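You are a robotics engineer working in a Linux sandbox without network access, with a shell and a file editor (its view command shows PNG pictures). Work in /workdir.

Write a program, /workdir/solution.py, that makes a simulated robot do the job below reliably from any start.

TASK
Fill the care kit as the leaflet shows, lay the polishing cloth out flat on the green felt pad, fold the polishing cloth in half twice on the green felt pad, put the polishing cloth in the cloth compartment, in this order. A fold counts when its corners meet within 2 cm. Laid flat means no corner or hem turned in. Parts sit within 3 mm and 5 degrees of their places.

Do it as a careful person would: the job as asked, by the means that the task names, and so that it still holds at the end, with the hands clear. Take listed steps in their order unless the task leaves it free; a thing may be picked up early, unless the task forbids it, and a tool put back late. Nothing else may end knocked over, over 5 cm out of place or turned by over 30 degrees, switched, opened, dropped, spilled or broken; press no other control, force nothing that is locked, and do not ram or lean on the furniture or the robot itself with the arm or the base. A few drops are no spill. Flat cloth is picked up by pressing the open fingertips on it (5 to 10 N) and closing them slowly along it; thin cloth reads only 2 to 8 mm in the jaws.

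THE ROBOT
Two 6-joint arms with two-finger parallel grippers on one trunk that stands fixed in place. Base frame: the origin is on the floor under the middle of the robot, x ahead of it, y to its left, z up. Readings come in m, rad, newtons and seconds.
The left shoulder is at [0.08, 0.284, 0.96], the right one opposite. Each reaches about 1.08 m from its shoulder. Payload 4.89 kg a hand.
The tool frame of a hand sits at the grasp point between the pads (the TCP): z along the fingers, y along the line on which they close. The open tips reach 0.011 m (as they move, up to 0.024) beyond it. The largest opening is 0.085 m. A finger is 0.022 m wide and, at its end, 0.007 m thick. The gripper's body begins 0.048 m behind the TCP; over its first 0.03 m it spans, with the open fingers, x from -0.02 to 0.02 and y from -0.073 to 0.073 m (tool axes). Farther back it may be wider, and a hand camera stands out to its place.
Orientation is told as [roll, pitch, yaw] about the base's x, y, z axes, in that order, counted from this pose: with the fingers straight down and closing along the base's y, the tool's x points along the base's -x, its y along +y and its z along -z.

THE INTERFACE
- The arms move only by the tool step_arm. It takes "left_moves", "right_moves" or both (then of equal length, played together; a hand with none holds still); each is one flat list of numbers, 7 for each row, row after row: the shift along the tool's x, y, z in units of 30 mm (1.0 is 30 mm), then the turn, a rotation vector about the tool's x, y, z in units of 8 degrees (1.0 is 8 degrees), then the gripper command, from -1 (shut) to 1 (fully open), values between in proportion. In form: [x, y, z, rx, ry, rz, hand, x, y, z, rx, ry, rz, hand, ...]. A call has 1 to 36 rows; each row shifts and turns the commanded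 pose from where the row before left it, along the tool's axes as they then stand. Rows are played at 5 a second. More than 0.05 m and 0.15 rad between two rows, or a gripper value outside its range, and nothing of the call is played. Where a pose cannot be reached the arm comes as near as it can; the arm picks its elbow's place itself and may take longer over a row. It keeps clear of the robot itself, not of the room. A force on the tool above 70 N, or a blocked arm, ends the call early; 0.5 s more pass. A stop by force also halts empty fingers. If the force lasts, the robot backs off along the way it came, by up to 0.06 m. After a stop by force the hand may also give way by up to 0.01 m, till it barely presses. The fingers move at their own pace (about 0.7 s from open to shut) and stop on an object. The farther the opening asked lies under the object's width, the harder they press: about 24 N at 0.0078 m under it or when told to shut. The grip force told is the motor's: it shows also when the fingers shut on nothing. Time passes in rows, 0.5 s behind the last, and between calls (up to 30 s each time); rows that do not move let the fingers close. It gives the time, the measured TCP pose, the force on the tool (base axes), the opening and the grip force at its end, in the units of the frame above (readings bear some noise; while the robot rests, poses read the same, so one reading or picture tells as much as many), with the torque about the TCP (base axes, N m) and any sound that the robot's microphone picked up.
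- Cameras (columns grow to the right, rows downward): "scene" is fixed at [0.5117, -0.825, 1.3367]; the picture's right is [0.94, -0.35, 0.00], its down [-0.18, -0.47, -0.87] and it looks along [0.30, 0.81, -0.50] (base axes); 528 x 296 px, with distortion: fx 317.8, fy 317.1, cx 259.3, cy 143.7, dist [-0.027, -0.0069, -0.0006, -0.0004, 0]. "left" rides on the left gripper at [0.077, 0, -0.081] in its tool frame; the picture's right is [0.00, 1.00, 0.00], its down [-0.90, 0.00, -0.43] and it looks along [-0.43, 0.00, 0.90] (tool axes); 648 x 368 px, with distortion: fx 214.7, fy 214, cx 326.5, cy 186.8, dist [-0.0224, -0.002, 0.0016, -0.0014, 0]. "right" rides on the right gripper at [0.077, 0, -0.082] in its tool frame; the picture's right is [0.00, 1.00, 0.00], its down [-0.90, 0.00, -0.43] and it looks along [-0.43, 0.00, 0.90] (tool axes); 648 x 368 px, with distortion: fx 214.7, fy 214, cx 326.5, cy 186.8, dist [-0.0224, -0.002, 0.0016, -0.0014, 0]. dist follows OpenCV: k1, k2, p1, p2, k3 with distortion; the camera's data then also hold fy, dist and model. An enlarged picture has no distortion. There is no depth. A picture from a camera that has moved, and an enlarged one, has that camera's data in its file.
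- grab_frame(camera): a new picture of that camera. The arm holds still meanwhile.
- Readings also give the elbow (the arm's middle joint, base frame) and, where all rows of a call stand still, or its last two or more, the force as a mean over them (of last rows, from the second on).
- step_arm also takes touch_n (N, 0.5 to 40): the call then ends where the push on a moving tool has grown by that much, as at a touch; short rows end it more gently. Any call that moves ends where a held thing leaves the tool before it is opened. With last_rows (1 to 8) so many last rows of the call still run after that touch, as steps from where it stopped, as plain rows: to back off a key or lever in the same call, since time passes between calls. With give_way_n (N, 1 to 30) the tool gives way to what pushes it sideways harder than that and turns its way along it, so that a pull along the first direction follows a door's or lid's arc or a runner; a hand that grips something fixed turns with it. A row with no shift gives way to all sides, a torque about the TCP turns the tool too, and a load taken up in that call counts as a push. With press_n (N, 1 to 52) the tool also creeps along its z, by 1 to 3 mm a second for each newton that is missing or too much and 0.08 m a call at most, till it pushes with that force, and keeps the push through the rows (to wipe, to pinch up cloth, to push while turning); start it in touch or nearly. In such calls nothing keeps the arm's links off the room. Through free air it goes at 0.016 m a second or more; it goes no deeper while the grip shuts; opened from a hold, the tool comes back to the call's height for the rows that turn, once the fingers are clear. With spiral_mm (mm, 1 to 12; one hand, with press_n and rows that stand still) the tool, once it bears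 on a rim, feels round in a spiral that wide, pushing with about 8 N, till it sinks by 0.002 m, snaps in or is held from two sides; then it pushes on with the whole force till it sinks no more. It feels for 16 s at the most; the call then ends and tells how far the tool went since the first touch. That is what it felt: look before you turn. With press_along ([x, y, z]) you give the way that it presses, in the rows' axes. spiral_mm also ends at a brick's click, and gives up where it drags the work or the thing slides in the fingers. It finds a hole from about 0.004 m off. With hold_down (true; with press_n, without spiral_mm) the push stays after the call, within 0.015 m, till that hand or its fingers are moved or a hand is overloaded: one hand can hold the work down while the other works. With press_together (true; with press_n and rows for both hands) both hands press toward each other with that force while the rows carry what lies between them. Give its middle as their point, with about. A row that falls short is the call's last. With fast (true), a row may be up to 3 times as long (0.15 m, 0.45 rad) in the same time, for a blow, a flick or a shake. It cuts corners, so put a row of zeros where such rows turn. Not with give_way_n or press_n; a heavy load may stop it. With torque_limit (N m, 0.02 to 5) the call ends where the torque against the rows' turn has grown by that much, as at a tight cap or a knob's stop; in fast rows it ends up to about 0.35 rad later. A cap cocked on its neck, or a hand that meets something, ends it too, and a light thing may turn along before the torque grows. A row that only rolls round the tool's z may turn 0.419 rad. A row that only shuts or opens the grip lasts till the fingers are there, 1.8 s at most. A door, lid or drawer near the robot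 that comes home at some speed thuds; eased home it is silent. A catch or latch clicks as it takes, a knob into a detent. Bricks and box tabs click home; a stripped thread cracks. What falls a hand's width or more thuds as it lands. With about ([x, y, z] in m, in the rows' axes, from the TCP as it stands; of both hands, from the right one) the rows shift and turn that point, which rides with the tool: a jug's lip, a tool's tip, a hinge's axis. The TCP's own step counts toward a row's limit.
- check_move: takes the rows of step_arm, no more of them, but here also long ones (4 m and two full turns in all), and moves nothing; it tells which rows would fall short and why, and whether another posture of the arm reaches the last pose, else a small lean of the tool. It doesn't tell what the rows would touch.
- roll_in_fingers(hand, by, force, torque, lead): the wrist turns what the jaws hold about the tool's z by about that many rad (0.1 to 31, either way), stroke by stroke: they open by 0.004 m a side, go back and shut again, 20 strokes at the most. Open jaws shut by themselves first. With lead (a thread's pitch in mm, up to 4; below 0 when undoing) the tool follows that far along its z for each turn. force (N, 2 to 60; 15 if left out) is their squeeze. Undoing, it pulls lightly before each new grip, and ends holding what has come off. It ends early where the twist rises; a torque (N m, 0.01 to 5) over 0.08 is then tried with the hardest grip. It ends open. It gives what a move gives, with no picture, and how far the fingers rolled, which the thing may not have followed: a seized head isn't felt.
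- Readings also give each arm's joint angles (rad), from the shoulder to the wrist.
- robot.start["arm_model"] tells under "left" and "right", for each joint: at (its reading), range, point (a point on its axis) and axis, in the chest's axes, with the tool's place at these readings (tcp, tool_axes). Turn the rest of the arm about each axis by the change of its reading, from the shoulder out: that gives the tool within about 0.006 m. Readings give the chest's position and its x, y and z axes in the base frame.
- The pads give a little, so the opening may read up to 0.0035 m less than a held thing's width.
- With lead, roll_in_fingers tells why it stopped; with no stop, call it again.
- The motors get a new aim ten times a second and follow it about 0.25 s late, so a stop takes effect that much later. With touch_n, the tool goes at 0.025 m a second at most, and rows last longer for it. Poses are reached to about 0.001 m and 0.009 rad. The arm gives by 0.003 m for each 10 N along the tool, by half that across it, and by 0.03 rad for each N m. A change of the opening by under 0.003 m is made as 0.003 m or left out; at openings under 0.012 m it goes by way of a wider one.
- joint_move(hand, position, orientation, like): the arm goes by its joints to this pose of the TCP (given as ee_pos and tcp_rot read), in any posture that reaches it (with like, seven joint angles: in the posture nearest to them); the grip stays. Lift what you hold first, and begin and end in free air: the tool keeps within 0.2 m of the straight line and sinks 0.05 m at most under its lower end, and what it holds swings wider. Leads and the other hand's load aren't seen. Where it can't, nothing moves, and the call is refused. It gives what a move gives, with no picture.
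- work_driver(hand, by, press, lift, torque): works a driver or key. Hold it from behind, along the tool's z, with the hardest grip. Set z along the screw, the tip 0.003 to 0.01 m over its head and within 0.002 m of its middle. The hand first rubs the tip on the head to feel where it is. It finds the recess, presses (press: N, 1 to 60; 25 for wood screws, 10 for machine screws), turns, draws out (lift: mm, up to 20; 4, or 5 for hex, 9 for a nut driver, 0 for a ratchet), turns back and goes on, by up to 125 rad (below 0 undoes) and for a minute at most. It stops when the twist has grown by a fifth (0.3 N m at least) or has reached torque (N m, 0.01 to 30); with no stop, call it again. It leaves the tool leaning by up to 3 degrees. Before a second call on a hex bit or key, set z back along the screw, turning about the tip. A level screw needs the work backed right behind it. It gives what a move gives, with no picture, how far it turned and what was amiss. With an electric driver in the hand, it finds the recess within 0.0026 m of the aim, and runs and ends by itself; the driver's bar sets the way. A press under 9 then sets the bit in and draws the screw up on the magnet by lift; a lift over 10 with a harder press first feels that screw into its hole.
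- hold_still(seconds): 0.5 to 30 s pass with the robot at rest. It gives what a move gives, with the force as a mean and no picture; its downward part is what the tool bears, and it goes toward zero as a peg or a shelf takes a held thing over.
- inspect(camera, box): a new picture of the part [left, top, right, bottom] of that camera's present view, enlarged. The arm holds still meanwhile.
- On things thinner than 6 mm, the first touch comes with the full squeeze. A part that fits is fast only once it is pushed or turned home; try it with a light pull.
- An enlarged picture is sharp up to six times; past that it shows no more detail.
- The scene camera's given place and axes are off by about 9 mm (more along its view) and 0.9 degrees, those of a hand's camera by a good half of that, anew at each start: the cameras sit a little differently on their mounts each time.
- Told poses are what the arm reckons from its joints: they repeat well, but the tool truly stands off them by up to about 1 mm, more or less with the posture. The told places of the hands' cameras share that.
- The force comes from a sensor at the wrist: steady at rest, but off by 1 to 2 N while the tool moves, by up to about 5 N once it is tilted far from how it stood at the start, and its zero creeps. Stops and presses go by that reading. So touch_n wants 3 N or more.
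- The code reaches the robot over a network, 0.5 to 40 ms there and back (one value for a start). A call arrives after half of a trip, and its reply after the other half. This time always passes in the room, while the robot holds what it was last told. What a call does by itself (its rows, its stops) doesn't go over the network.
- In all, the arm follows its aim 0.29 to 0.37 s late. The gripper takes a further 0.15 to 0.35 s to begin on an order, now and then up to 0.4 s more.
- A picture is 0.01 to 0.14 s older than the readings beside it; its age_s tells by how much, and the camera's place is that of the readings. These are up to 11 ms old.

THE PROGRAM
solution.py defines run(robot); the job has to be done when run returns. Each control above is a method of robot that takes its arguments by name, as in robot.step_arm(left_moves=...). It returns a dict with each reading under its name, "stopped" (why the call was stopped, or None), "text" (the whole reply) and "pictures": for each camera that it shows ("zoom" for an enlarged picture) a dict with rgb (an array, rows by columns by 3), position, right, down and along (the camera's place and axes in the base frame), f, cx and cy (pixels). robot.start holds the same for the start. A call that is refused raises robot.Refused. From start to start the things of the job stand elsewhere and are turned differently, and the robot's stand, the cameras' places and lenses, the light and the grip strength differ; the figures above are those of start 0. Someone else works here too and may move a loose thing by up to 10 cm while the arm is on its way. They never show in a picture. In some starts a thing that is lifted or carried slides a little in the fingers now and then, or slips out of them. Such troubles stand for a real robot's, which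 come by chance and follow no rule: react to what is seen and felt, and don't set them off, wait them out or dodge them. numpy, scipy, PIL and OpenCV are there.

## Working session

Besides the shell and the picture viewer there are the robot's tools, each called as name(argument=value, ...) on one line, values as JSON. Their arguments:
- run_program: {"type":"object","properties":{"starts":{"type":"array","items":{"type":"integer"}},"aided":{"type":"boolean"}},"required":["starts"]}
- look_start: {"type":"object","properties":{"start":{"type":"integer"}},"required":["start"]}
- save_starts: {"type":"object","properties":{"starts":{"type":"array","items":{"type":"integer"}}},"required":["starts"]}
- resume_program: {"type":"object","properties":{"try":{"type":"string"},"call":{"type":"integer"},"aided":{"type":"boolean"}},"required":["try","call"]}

Start 0 reads:
t: 0.0
left_ee_pos: [0.6145, 0.3667, 1.0773]
left_tcp_rot: [-0.002, 0.0, -0.002]
left_wrist_force: [0.0, 0.0, 0.0]
left_wrist_torque: [0.0, 0.0, 0.0]
left_width: 0.0851
left_finger_force: 0.0
left_joint angles: [-0.148, 0.126, 0.0, 1.606, 1.731, 1.569, -0.15]
left_elbow: [0.1141, 0.421, 1.382]
right_ee_pos: [0.5334, -0.1716, 0.9943]
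right_tcp_rot: [0.0, 0.0, 0.0]
right_wrist_force: [0.0, 0.0, 0.0]
right_wrist_torque: [0.0, 0.0, 0.0]
right_width: 0.0851
right_finger_force: 0.1
right_joint angles: [0.23, 0.127, 0.0, 1.822, 1.95, 1.571, 0.23]
right_elbow: [0.1109, -0.4009, 1.3821]
chest position: [-0.0001, -0.0, 0.9599]
chest axes: [[1.0, -0.0004, 0.0], [0.0004, 1.0, 0.0], [0.0, 0.0, 1.0]]
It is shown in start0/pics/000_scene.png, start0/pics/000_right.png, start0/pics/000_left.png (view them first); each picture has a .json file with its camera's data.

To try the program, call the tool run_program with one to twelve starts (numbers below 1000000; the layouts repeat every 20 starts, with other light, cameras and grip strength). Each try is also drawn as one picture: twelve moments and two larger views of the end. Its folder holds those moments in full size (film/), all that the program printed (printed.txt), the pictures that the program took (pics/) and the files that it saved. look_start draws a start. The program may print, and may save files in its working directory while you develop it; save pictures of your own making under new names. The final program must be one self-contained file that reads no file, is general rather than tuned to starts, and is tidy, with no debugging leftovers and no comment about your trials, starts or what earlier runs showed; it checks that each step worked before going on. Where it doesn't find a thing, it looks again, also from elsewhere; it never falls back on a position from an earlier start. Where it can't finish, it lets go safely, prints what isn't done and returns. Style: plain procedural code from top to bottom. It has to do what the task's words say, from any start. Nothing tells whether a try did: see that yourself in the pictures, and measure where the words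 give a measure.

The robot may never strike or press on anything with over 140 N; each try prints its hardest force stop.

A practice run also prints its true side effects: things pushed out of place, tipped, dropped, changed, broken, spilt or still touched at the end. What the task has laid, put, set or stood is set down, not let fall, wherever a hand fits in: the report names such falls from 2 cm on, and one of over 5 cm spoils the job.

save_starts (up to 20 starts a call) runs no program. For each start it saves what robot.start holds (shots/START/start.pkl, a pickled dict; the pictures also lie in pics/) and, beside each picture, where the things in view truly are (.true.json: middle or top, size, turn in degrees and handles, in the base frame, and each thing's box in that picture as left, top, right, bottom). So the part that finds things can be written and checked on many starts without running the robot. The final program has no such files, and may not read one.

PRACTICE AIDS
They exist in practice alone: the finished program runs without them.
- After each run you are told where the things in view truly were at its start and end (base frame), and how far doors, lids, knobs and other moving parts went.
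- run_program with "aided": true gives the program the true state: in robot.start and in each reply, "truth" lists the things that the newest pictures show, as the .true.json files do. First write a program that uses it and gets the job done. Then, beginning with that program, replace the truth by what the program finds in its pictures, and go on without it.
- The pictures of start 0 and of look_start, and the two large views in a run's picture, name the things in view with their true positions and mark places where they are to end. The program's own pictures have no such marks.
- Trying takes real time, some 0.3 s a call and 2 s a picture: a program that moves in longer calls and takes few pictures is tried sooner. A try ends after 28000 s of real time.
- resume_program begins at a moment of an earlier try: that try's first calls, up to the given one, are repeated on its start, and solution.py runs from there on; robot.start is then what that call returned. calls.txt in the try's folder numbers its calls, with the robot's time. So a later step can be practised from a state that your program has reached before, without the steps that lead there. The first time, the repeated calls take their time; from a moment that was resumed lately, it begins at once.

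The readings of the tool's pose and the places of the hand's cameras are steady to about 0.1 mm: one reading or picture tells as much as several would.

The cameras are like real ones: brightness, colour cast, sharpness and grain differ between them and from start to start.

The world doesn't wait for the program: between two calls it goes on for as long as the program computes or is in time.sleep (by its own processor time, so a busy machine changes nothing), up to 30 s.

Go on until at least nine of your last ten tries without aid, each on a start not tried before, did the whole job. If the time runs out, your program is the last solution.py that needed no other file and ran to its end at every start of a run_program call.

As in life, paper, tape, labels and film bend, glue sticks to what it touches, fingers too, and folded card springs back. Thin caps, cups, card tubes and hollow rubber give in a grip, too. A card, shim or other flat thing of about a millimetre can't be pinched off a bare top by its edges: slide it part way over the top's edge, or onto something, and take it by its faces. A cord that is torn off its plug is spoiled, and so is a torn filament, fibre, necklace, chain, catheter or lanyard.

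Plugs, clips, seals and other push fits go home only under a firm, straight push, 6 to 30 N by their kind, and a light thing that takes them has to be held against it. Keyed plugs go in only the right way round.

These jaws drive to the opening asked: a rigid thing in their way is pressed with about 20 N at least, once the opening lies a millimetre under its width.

```bash
cd /workdir; ls -laR . | head -50; cat start0/pics/*.json; nproc; python3 -c "import cv2, scipy, numpy; print(cv2.__version__, scipy.__version__, numpy.__version__)"
```

```text
.:
total 16
drwxr-xr-x  4 agent agent 4096 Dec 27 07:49 .
drwxr-xr-x 22 root  root  4096 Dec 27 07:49 ..
drwxr-xr-x  2 agent agent 4096 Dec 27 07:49 pics
drwxr-xr-x  3 agent agent 4096 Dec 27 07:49 start0

./pics:
total 8
drwxr-xr-x 2 agent agent 4096 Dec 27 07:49 .
drwxr-xr-x 4 agent agent 4096 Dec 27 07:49 ..

./start0:
total 12
drwxr-xr-x 3 agent agent 4096 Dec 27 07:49 .
drwxr-xr-x 4 agent agent 4096 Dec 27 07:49 ..
drwxr-xr-x 2 agent agent 4096 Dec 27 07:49 pics

./start0/pics:
total 964
drwxr-xr-x 2 agent agent   4096 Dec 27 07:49 .
drwxr-xr-x 3 agent agent   4096 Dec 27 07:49 ..
-rw-r--r-- 1 agent agent    273 Jan  1  1970 000_left.json
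-rw-r--r-- 1 agent agent 329249 Jan  1  1970 000_left.png
-rw-r--r-- 1 agent agent    275 Jan  1  1970 000_right.json
-rw-r--r-- 1 agent agent 385633 Jan  1  1970 000_right.png
-rw-r--r-- 1 agent agent    276 Jan  1  1970 000_scene.json
-rw-r--r-- 1 agent agent 241955 Jan  1  1970 000_scene.png
{"position": [0.537, 0.3668, 1.1587], "right": [0.0002, 1.0, -0.0011], "down": [0.9032, 0.0002, 0.4293], "along": [0.4293, -0.001, -0.9032], "f": 214.7, "cx": 326.5, "cy": 186.8, "fy": 214.0, "dist": [-0.0224, -0.002, 0.0016, -0.0014, 0], "model": "radial", "age_s": 0.092}{"position": [0.4565, -0.1709, 1.0756], "right": [-0.0007, 1.0, 0.0009], "down": [0.9036, 0.0003, 0.4284], "along": [0.4284, 0.0012, -0.9036], "f": 214.7, "cx": 326.5, "cy": 186.8, "fy": 214.0, "dist": [-0.0224, -0.002, 0.0016, -0.0014, 0], "model": "radial", "age_s": 0.075}{"position": [0.5117, -0.825, 1.3367], "right": [0.9369, -0.3495, 0.0], "down": [-0.1753, -0.47, -0.8651], "along": [0.3023, 0.8105, -0.5016], "f": 317.8, "cx": 259.3, "cy": 143.7, "fy": 317.1, "dist": [-0.027, -0.0069, -0.0006, -0.0004, 0], "model": "radial", "age_s": 0.089}2
4.12.0 1.16.1 2.3.5
```

View /workdir/start0/pics/000_scene.png

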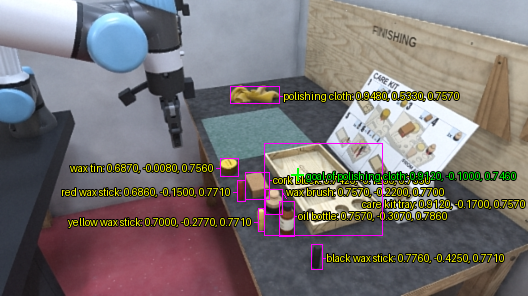

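View /workdir/start0/pics/000_right.png

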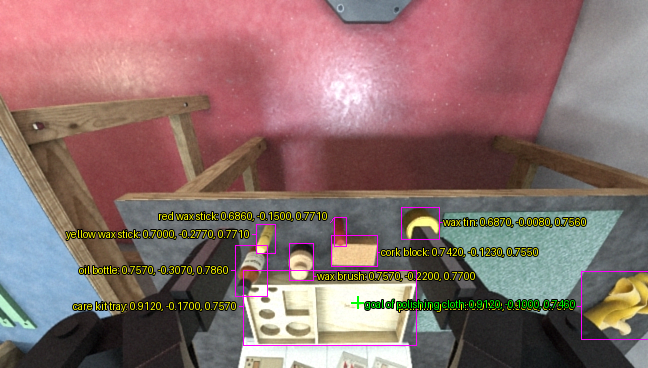

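View /workdir/start0/pics/000_left.png

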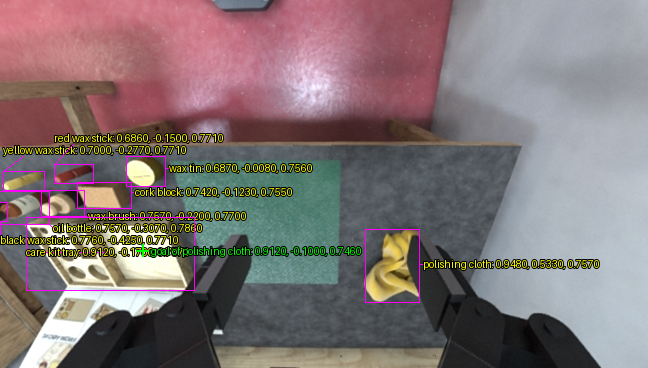

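save_starts(starts=[0,1,2,3,4,5,6,7,8,9,10,11,12,13,14,15,16,17,18,19])

```text
shots/0: start.pkl, pics/000_scene.true.json, pics/000_right.true.json, pics/000_left.true.json
shots/1: start.pkl, pics/000_scene.true.json, pics/000_right.true.json, pics/000_left.true.json
shots/2: start.pkl, pics/000_scene.true.json, pics/000_right.true.json, pics/000_left.true.json
shots/3: start.pkl, pics/000_scene.true.json, pics/000_right.true.json, pics/000_left.true.json
shots/4: start.pkl, pics/000_scene.true.json, pics/000_right.true.json, pics/000_left.true.json
shots/5: start.pkl, pics/000_scene.true.json, pics/000_right.true.json, pics/000_left.true.json
shots/6: start.pkl, pics/000_scene.true.json, pics/000_right.true.json, pics/000_left.true.json
shots/7: start.pkl, pics/000_scene.true.json, pics/000_right.true.json, pics/000_left.true.json
shots/8: start.pkl, pics/000_scene.true.json, pics/000_right.true.json, pics/000_left.true.json
shots/9: start.pkl, pics/000_scene.true.json, pics/000_right.true.json, pics/000_left.true.json
shots/10: start.pkl, pics/000_scene.true.json, pics/000_right.true.json, pics/000_left.true.json
shots/11: start.pkl, pics/000_scene.true.json, pics/000_right.true.json, pics/000_left.true.json
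shots/12: start.pkl, pics/000_scene.true.json, pics/000_right.true.json, pics/000_left.true.json
shots/13: start.pkl, pics/000_scene.true.json, pics/000_right.true.json, pics/000_left.true.json
shots/14: start.pkl, pics/000_scene.true.json, pics/000_right.true.json, pics/000_left.true.json
shots/15: start.pkl, pics/000_scene.true.json, pics/000_right.true.json, pics/000_left.true.json
shots/16: start.pkl, pics/000_scene.true.json, pics/000_right.true.json, pics/000_left.true.json
shots/17: start.pkl, pics/000_scene.true.json, pics/000_right.true.json, pics/000_left.true.json
shots/18: start.pkl, pics/000_scene.true.json, pics/000_right.true.json, pics/000_left.true.json
shots/19: start.pkl, pics/000_scene.true.json, pics/000_right.true.json, pics/000_left.true.json
```

look_start(start=1)

```text
t: 0.0
left_ee_pos: [0.627, 0.383, 1.0227]
left_tcp_rot: [0.0, 0.0, 0.0]
left_wrist_force: [0.0, 0.0, 0.0]
left_wrist_torque: [0.0, 0.0, 0.0]
left_width: 0.0853
left_finger_force: 0.1
left_joint angles: [-0.173, 0.182, 0.0, 1.682, 1.862, 1.571, -0.175]
left_elbow: [0.1371, 0.4261, 1.3779]
right_ee_pos: [0.5501, -0.1067, 1.0739]
right_tcp_rot: [0.002, -0.002, -0.002]
right_wrist_force: [0.0, 0.0, 0.0]
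right_wrist_torque: [0.0, 0.0, 0.0]
right_width: 0.0853
right_finger_force: 0.1
right_joint angles: [0.337, 0.187, 0.0, 1.543, 1.731, 1.569, 0.337]
right_elbow: [0.1319, -0.387, 1.3781]
chest position: [-0.0, 0.0, 0.9601]
chest axes: [[1.0, -0.0004, 0.0], [0.0004, 1.0, 0.0], [0.0, 0.0, 1.0]]
pictures: runs/002_start1/pics/000_scene.png, runs/002_start1/pics/000_right.png, runs/002_start1/pics/000_left.png
```

```bash
cd /workdir; for c in scene right left; do cat shots/0/pics/000_$c.true.json; echo; done; python3 -c "
import pickle
d=pickle.load(open('shots/0/start.pkl','rb'))
for k,v in d.items():
    if k=='pictures':
        for c,p in v.items(): print(c,{a:(b if a!='rgb' else b.shape) for a,b in p.items()})
    else: print(k,repr(v))
"; ls -R runs shots/0; free -g
```

```text
{"time_s": 0.0, "things": [{"name": "cork block", "centre": [0.742, -0.123, 0.755], "size": [0.05, 0.08, 0.03], "yaw": 178.0, "tilt": 0, "foot_top_z": [0.74, 0.77], "box": [245, 172, 269, 199]}, {"name": "wax tin", "centre": [0.687, -0.008, 0.756], "size": [0.056, 0.056, 0.031], "yaw": -85.0, "tilt": 0, "foot_top_z": [0.74, 0.771], "box": [220, 158, 238, 176]}, {"name": "wax brush", "centre": [0.757, -0.22, 0.77], "size": [0.044, 0.044, 0.06], "yaw": -63.0, "tilt": 0, "foot_top_z": [0.74, 0.799], "box": [265, 189, 282, 214]}, {"name": "oil bottle", "centre": [0.757, -0.307, 0.786], "size": [0.034, 0.034, 0.091], "yaw": -105.0, "tilt": 0, "foot_top_z": [0.74, 0.831], "box": [279, 201, 294, 236]}, {"name": "yellow wax stick", "centre": [0.7, -0.277, 0.771], "size": [0.018, 0.018, 0.062], "yaw": -88.0, "tilt": 0, "foot_top_z": [0.74, 0.802], "box": [258, 208, 264, 231]}, {"name": "red wax stick", "centre": [0.686, -0.15, 0.771], "size": [0.018, 0.018, 0.062], "yaw": 168.0, "tilt": 0, "foot_top_z":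 [0.74, 0.802], "box": [237, 180, 245, 201]}, {"name": "black wax stick", "centre": [0.776, -0.425, 0.771], "size": [0.018, 0.018, 0.062], "yaw": 149.0, "tilt": 0, "foot_top_z": [0.74, 0.802], "box": [311, 244, 322, 269]}, {"name": "polishing cloth", "centre": [0.948, 0.533, 0.757], "corners": [[1.071, 0.497, 0.75], [1.033, 0.608, 0.766], [0.846, 0.575, 0.741], [0.845, 0.498, 0.75]], "top_z": 0.802, "own_corners": [[0.846, 0.575, 0.741], [0.845, 0.498, 0.75], [1.034, 0.529, 0.741], [0.968, 0.628, 0.742]], "lies_open": 0.3, "box": [230, 86, 279, 103]}, {"name": "green felt pad", "top": [0.845, 0.215, 0.743], "size": [0.346, 0.346], "yaw": -90.0}, {"name": "cloth compartment", "top": [0.912, -0.1, 0.746], "size": [0.19, 0.19], "yaw": -90.0}, {"name": "care kit tray", "centre": [0.912, -0.17, 0.757], "size": [0.342, 0.202, 0.034], "yaw": -90.0, "tilt": 0, "foot_top_z": [0.74, 0.774], "box": [264, 143, 382, 235]}]}
{"time_s": 0.0, "things": [{"name": "cork block", "centre": [0.742, -0.123, 0.755], "size": [0.05, 0.08, 0.03], "yaw": 178.0, "tilt": 0, "foot_top_z": [0.74, 0.77], "box": [331, 235, 377, 266]}, {"name": "wax tin", "centre": [0.687, -0.008, 0.756], "size": [0.056, 0.056, 0.031], "yaw": -85.0, "tilt": 0, "foot_top_z": [0.74, 0.771], "box": [401, 207, 439, 239]}, {"name": "wax brush", "centre": [0.757, -0.22, 0.77], "size": [0.044, 0.044, 0.06], "yaw": -63.0, "tilt": 0, "foot_top_z": [0.74, 0.799], "box": [289, 243, 313, 280]}, {"name": "oil bottle", "centre": [0.757, -0.307, 0.786], "size": [0.034, 0.034, 0.091], "yaw": -105.0, "tilt": 0, "foot_top_z": [0.74, 0.831], "box": [235, 245, 267, 296]}, {"name": "yellow wax stick", "centre": [0.7, -0.277, 0.771], "size": [0.018, 0.018, 0.062], "yaw": -88.0, "tilt": 0, "foot_top_z": [0.74, 0.802], "box": [256, 224, 275, 253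]}, {"name": "red wax stick", "centre": [0.686, -0.15, 0.771], "size": [0.018, 0.018, 0.062], "yaw": 168.0, "tilt": 0, "foot_top_z": [0.74, 0.802], "box": [334, 217, 346, 246]}, {"name": "black wax stick", "centre": [0.776, -0.425, 0.771], "size": [0.018, 0.018, 0.062], "yaw": 149.0, "tilt": 0, "foot_top_z": [0.74, 0.802]}, {"name": "polishing cloth", "centre": [0.948, 0.533, 0.757], "corners": [[1.071, 0.497, 0.75], [1.033, 0.608, 0.766], [0.846, 0.575, 0.741], [0.845, 0.498, 0.75]], "top_z": 0.802, "own_corners": [[0.846, 0.575, 0.741], [0.845, 0.498, 0.75], [1.034, 0.529, 0.741], [0.968, 0.628, 0.742]], "lies_open": 0.3, "box": [581, 271, 666, 339]}, {"name": "green felt pad", "top": [0.845, 0.215, 0.743], "size": [0.346, 0.346], "yaw": -90.0}, {"name": "cloth compartment", "top": [0.912, -0.1, 0.746], "size": [0.19, 0.19], "yaw": -90.0}, {"name": "care kit tray", "centre": [0.912, -0.17, 0.757], "size": [0.342, 0.202, 0.034], "yaw": -90.0, "tilt": 0, "foot_top_z": [0.74, 0.774], "box": [243, 270, 416, 345]}]}
{"time_s": 0.0, "things": [{"name": "cork block", "centre": [0.742, -0.123, 0.755], "size": [0.05, 0.08, 0.03], "yaw": 178.0, "tilt": 0, "foot_top_z": [0.74, 0.77], "box": [77, 182, 131, 208]}, {"name": "wax tin", "centre": [0.687, -0.008, 0.756], "size": [0.056, 0.056, 0.031], "yaw": -85.0, "tilt": 0, "foot_top_z": [0.74, 0.771], "box": [126, 156, 165, 186]}, {"name": "wax brush", "centre": [0.757, -0.22, 0.77], "size": [0.044, 0.044, 0.06], "yaw": -63.0, "tilt": 0, "foot_top_z": [0.74, 0.799], "box": [41, 190, 84, 216]}, {"name": "oil bottle", "centre": [0.757, -0.307, 0.786], "size": [0.034, 0.034, 0.091], "yaw": -105.0, "tilt": 0, "foot_top_z": [0.74, 0.831], "box": [-13, 191, 49, 224]}, {"name": "yellow wax stick", "centre": [0.7, -0.277, 0.771], "size": [0.018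, 0.018, 0.062], "yaw": -88.0, "tilt": 0, "foot_top_z": [0.74, 0.802], "box": [3, 171, 44, 190]}, {"name": "red wax stick", "centre": [0.686, -0.15, 0.771], "size": [0.018, 0.018, 0.062], "yaw": 168.0, "tilt": 0, "foot_top_z": [0.74, 0.802], "box": [54, 164, 93, 183]}, {"name": "black wax stick", "centre": [0.776, -0.425, 0.771], "size": [0.018, 0.018, 0.062], "yaw": 149.0, "tilt": 0, "foot_top_z": [0.74, 0.802], "box": [-23, 202, 7, 221]}, {"name": "polishing cloth", "centre": [0.948, 0.533, 0.757], "corners": [[1.071, 0.497, 0.75], [1.033, 0.608, 0.766], [0.846, 0.575, 0.741], [0.845, 0.498, 0.75]], "top_z": 0.802, "own_corners": [[0.846, 0.575, 0.741], [0.845, 0.498, 0.75], [1.034, 0.529, 0.741], [0.968, 0.628, 0.742]], "lies_open": 0.3, "box": [365, 229, 419, 302]}, {"name": "green felt pad", "top": [0.845, 0.215, 0.743], "size": [0.346, 0.346], "yaw": -90.0}, {"name": "cloth compartment", "top": [0.912, -0.1, 0.746], "size": [0.19, 0.19], "yaw": -90.0}, {"name": "care kit tray", "centre": [0.912, -0.17, 0.757], "size": [0.342, 0.202, 0.034], "yaw": -90.0, "tilt": 0, "foot_top_z": [0.74, 0.774], "box": [26, 217, 194, 290]}]}
stopped None
text 't: 0.0\nleft_ee_pos: [0.6145, 0.3667, 1.0773]\nleft_tcp_rot: [-0.002, 0.0, -0.002]\nleft_wrist_force: [0.0, 0.0, 0.0]\nleft_wrist_torque: [0.0, 0.0, 0.0]\nleft_width: 0.0851\nleft_finger_force: 0.0\nleft_joint angles: [-0.148, 0.126, 0.0, 1.606, 1.731, 1.569, -0.15]\nleft_elbow: [0.1141, 0.421, 1.382]\nright_ee_pos: [0.5334, -0.1716, 0.9943]\nright_tcp_rot: [0.0, 0.0, 0.0]\nright_wrist_force: [0.0, 0.0, 0.0]\nright_wrist_torque: [0.0, 0.0, 0.0]\nright_width: 0.0851\nright_finger_force: 0.1\nright_joint angles: [0.23, 0.127, 0.0, 1.822, 1.95, 1.571, 0.23]\nright_elbow: [0.1109, -0.4009, 1.3821]\nchest position: [-0.0001, -0.0, 0.9599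]\nchest axes: [[1.0, -0.0004, 0.0], [0.0004, 1.0, 0.0], [0.0, 0.0, 1.0]]'
t 0.0
left_ee_pos [0.6145, 0.3667, 1.0773]
left_tcp_rot [-0.002, 0.0, -0.002]
left_wrist_force [0.0, 0.0, 0.0]
left_wrist_torque [0.0, 0.0, 0.0]
left_width 0.0851
left_finger_force 0.0
left_joint angles [-0.148, 0.126, 0.0, 1.606, 1.731, 1.569, -0.15]
left_elbow [0.1141, 0.421, 1.382]
right_ee_pos [0.5334, -0.1716, 0.9943]
right_tcp_rot [0.0, 0.0, 0.0]
right_wrist_force [0.0, 0.0, 0.0]
right_wrist_torque [0.0, 0.0, 0.0]
right_width 0.0851
right_finger_force 0.1
right_joint angles [0.23, 0.127, 0.0, 1.822, 1.95, 1.571, 0.23]
right_elbow [0.1109, -0.4009, 1.3821]
chest position [-0.0001, -0.0, 0.9599]
chest axes [[1.0, -0.0004, 0.0], [0.0004, 1.0, 0.0], [0.0, 0.0, 1.0]]
scene {'position': array([ 0.5117, -0.825 ,  1.3367]), 'right': array([ 0.9369, -0.3495,  0.    ]), 'down': array([-0.1753, -0.47  , -0.8651]), 'along': array([ 0.3023,  0.8105, -0.5016]), 'f': 317.8, 'cx': 259.3, 'cy': 143.7, 'fy': 317.1, 'dist': array([-0.027 , -0.0069, -0.0006, -0.0004,  0.    ]), 'model': 'radial', 'age_s': 0.089, 'rgb': (296, 528, 3)}
right {'position': array([ 0.4565, -0.1709,  1.0756]), 'right': array([-7.e-04,  1.e+00,  9.e-04]), 'down': array([9.036e-01, 3.000e-04, 4.284e-01]), 'along': array([ 0.4284,  0.0012, -0.9036]), 'f': 214.7, 'cx': 326.5, 'cy': 186.8, 'fy': 214.0, 'dist': array([-0.0224, -0.002 ,  0.0016, -0.0014,  0.    ]), 'model': 'radial', 'age_s': 0.075, 'rgb': (368, 648, 3)}
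left {'position': array([0.537 , 0.3668, 1.1587]), 'right': array([ 2.0e-04,  1.0e+00, -1.1e-03]), 'down': array([9.032e-01, 2.000e-04, 4.293e-01]), 'along': array([ 0.4293, -0.001 , -0.9032]), 'f': 214.7, 'cx': 326.5, 'cy': 186.8, 'fy': 214.0, 'dist': array([-0.0224, -0.002 ,  0.0016, -0.0014,  0.    ]), 'model': 'radial', 'age_s': 0.092, 'rgb': (368, 648, 3)}
arm_model {'left': {'at': [-0.14853, 0.12549, 0.0, 1.60518, 1.73084, 1.56905, -0.14975], 'range': [[-2.96706, 2.96706], [-1.65806, 1.95477], [0.0, 0.0], [0.03491, 2.86234], [-1.15192, 4.76475], [-2.96706, 2.96706], [-3.05433, 3.05433]], 'point': [[0.06, 0.42, 0.0], [0.0804, 0.2835, 0.0], [0.0804, 0.2835, 0.0], [0.1136, 0.4209, 0.4217], [0.4964, 0.4782, 0.3593], [0.5152, 0.3526, 0.3593], [0.6141, 0.3672, 0.2593]], 'axis': [[0.0, 0.0, -1.0], [-0.1479, 0.989, 0.0], [0.0, 0.0, 0.0], [-0.1479, 0.989, 0.0], [0.1479, -0.989, 0.0], [0.989, 0.1479, 0.0002], [-0.0005, 0.0017, 1.0]], 'slides': [False, False, False, False, False, False, False], 'tcp': [0.6142, 0.367, 0.1172], 'tool_axes': [[-1.0, 0.0013, -0.0005], [0.0013, 1.0, -0.0017], [0.0005, -0.0017, -1.0]]}, 'right': {'at': [0.23038, 0.12706, 0.0, 1.823, 1.94936, 1.5708, 0.23038], 'range': [[-2.96706, 2.96706], [-1.65806, 1.95477], [0.0, 0.0], [0.03491, 2.86234], [-1.15192, 4.76475], [-2.96706, 2.96706], [-3.05433, 3.05433]], 'point': [[0.06, -0.42, 0.0], [0.0285, -0.2856, 0.0], [0.0285, -0.2856, 0.0], [0.1108, -0.4009, 0.4216], [0.4654, -0.3178, 0.2765], [0.4364, -0.1941, 0.2765], [0.5337, -0.1713, 0.1764]], 'axis': [[0.0, 0.0, 1.0], [-0.2283, 0.9736, 0.0], [0.0, 0.0, 0.0], [-0.2283, 0.9736, 0.0], [0.2283, -0.9736, 0.0], [-0.9736, -0.2283, 0.0006], [-0.0006, -0.0001, -1.0]], 'slides': [False, False, False, False, False, False, False], 'tcp': [0.5336, -0.1713, 0.0344],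 'tool_axes': [[-1.0, 0.0001, 0.0006], [0.0001, 1.0, -0.0001], [-0.0006, -0.0001, -1.0]]}}
runs:
002_start1

runs/002_start1:
pics

runs/002_start1/pics:
000_left.json
000_left.png
000_right.json
000_right.png
000_scene.json
000_scene.png

shots/0:
pics
start.pkl

shots/0/pics:
000_left.json
000_left.png
000_left.true.json
000_right.json
000_right.png
000_right.true.json
000_scene.json
000_scene.png
000_scene.true.json
               total        used        free      shared  buff/cache   available
Mem:               3           0           3           0           0           3
Swap:              0           0           0
```

```bash
cd /workdir; mkdir -p v; python3 -c "
from PIL import Image
for n,(a,b) in enumerate([(0,10),(10,20)]):
    W=Image.new('RGB',(528*3,296*4))
    for i,s in enumerate(range(a,b)):
        W.paste(Image.open(f'shots/{s}/pics/000_scene.png'),((i%3)*528,(i//3)*296))
    W.save(f'v/sc{n}.png')
"
```

```text
(no output)
```

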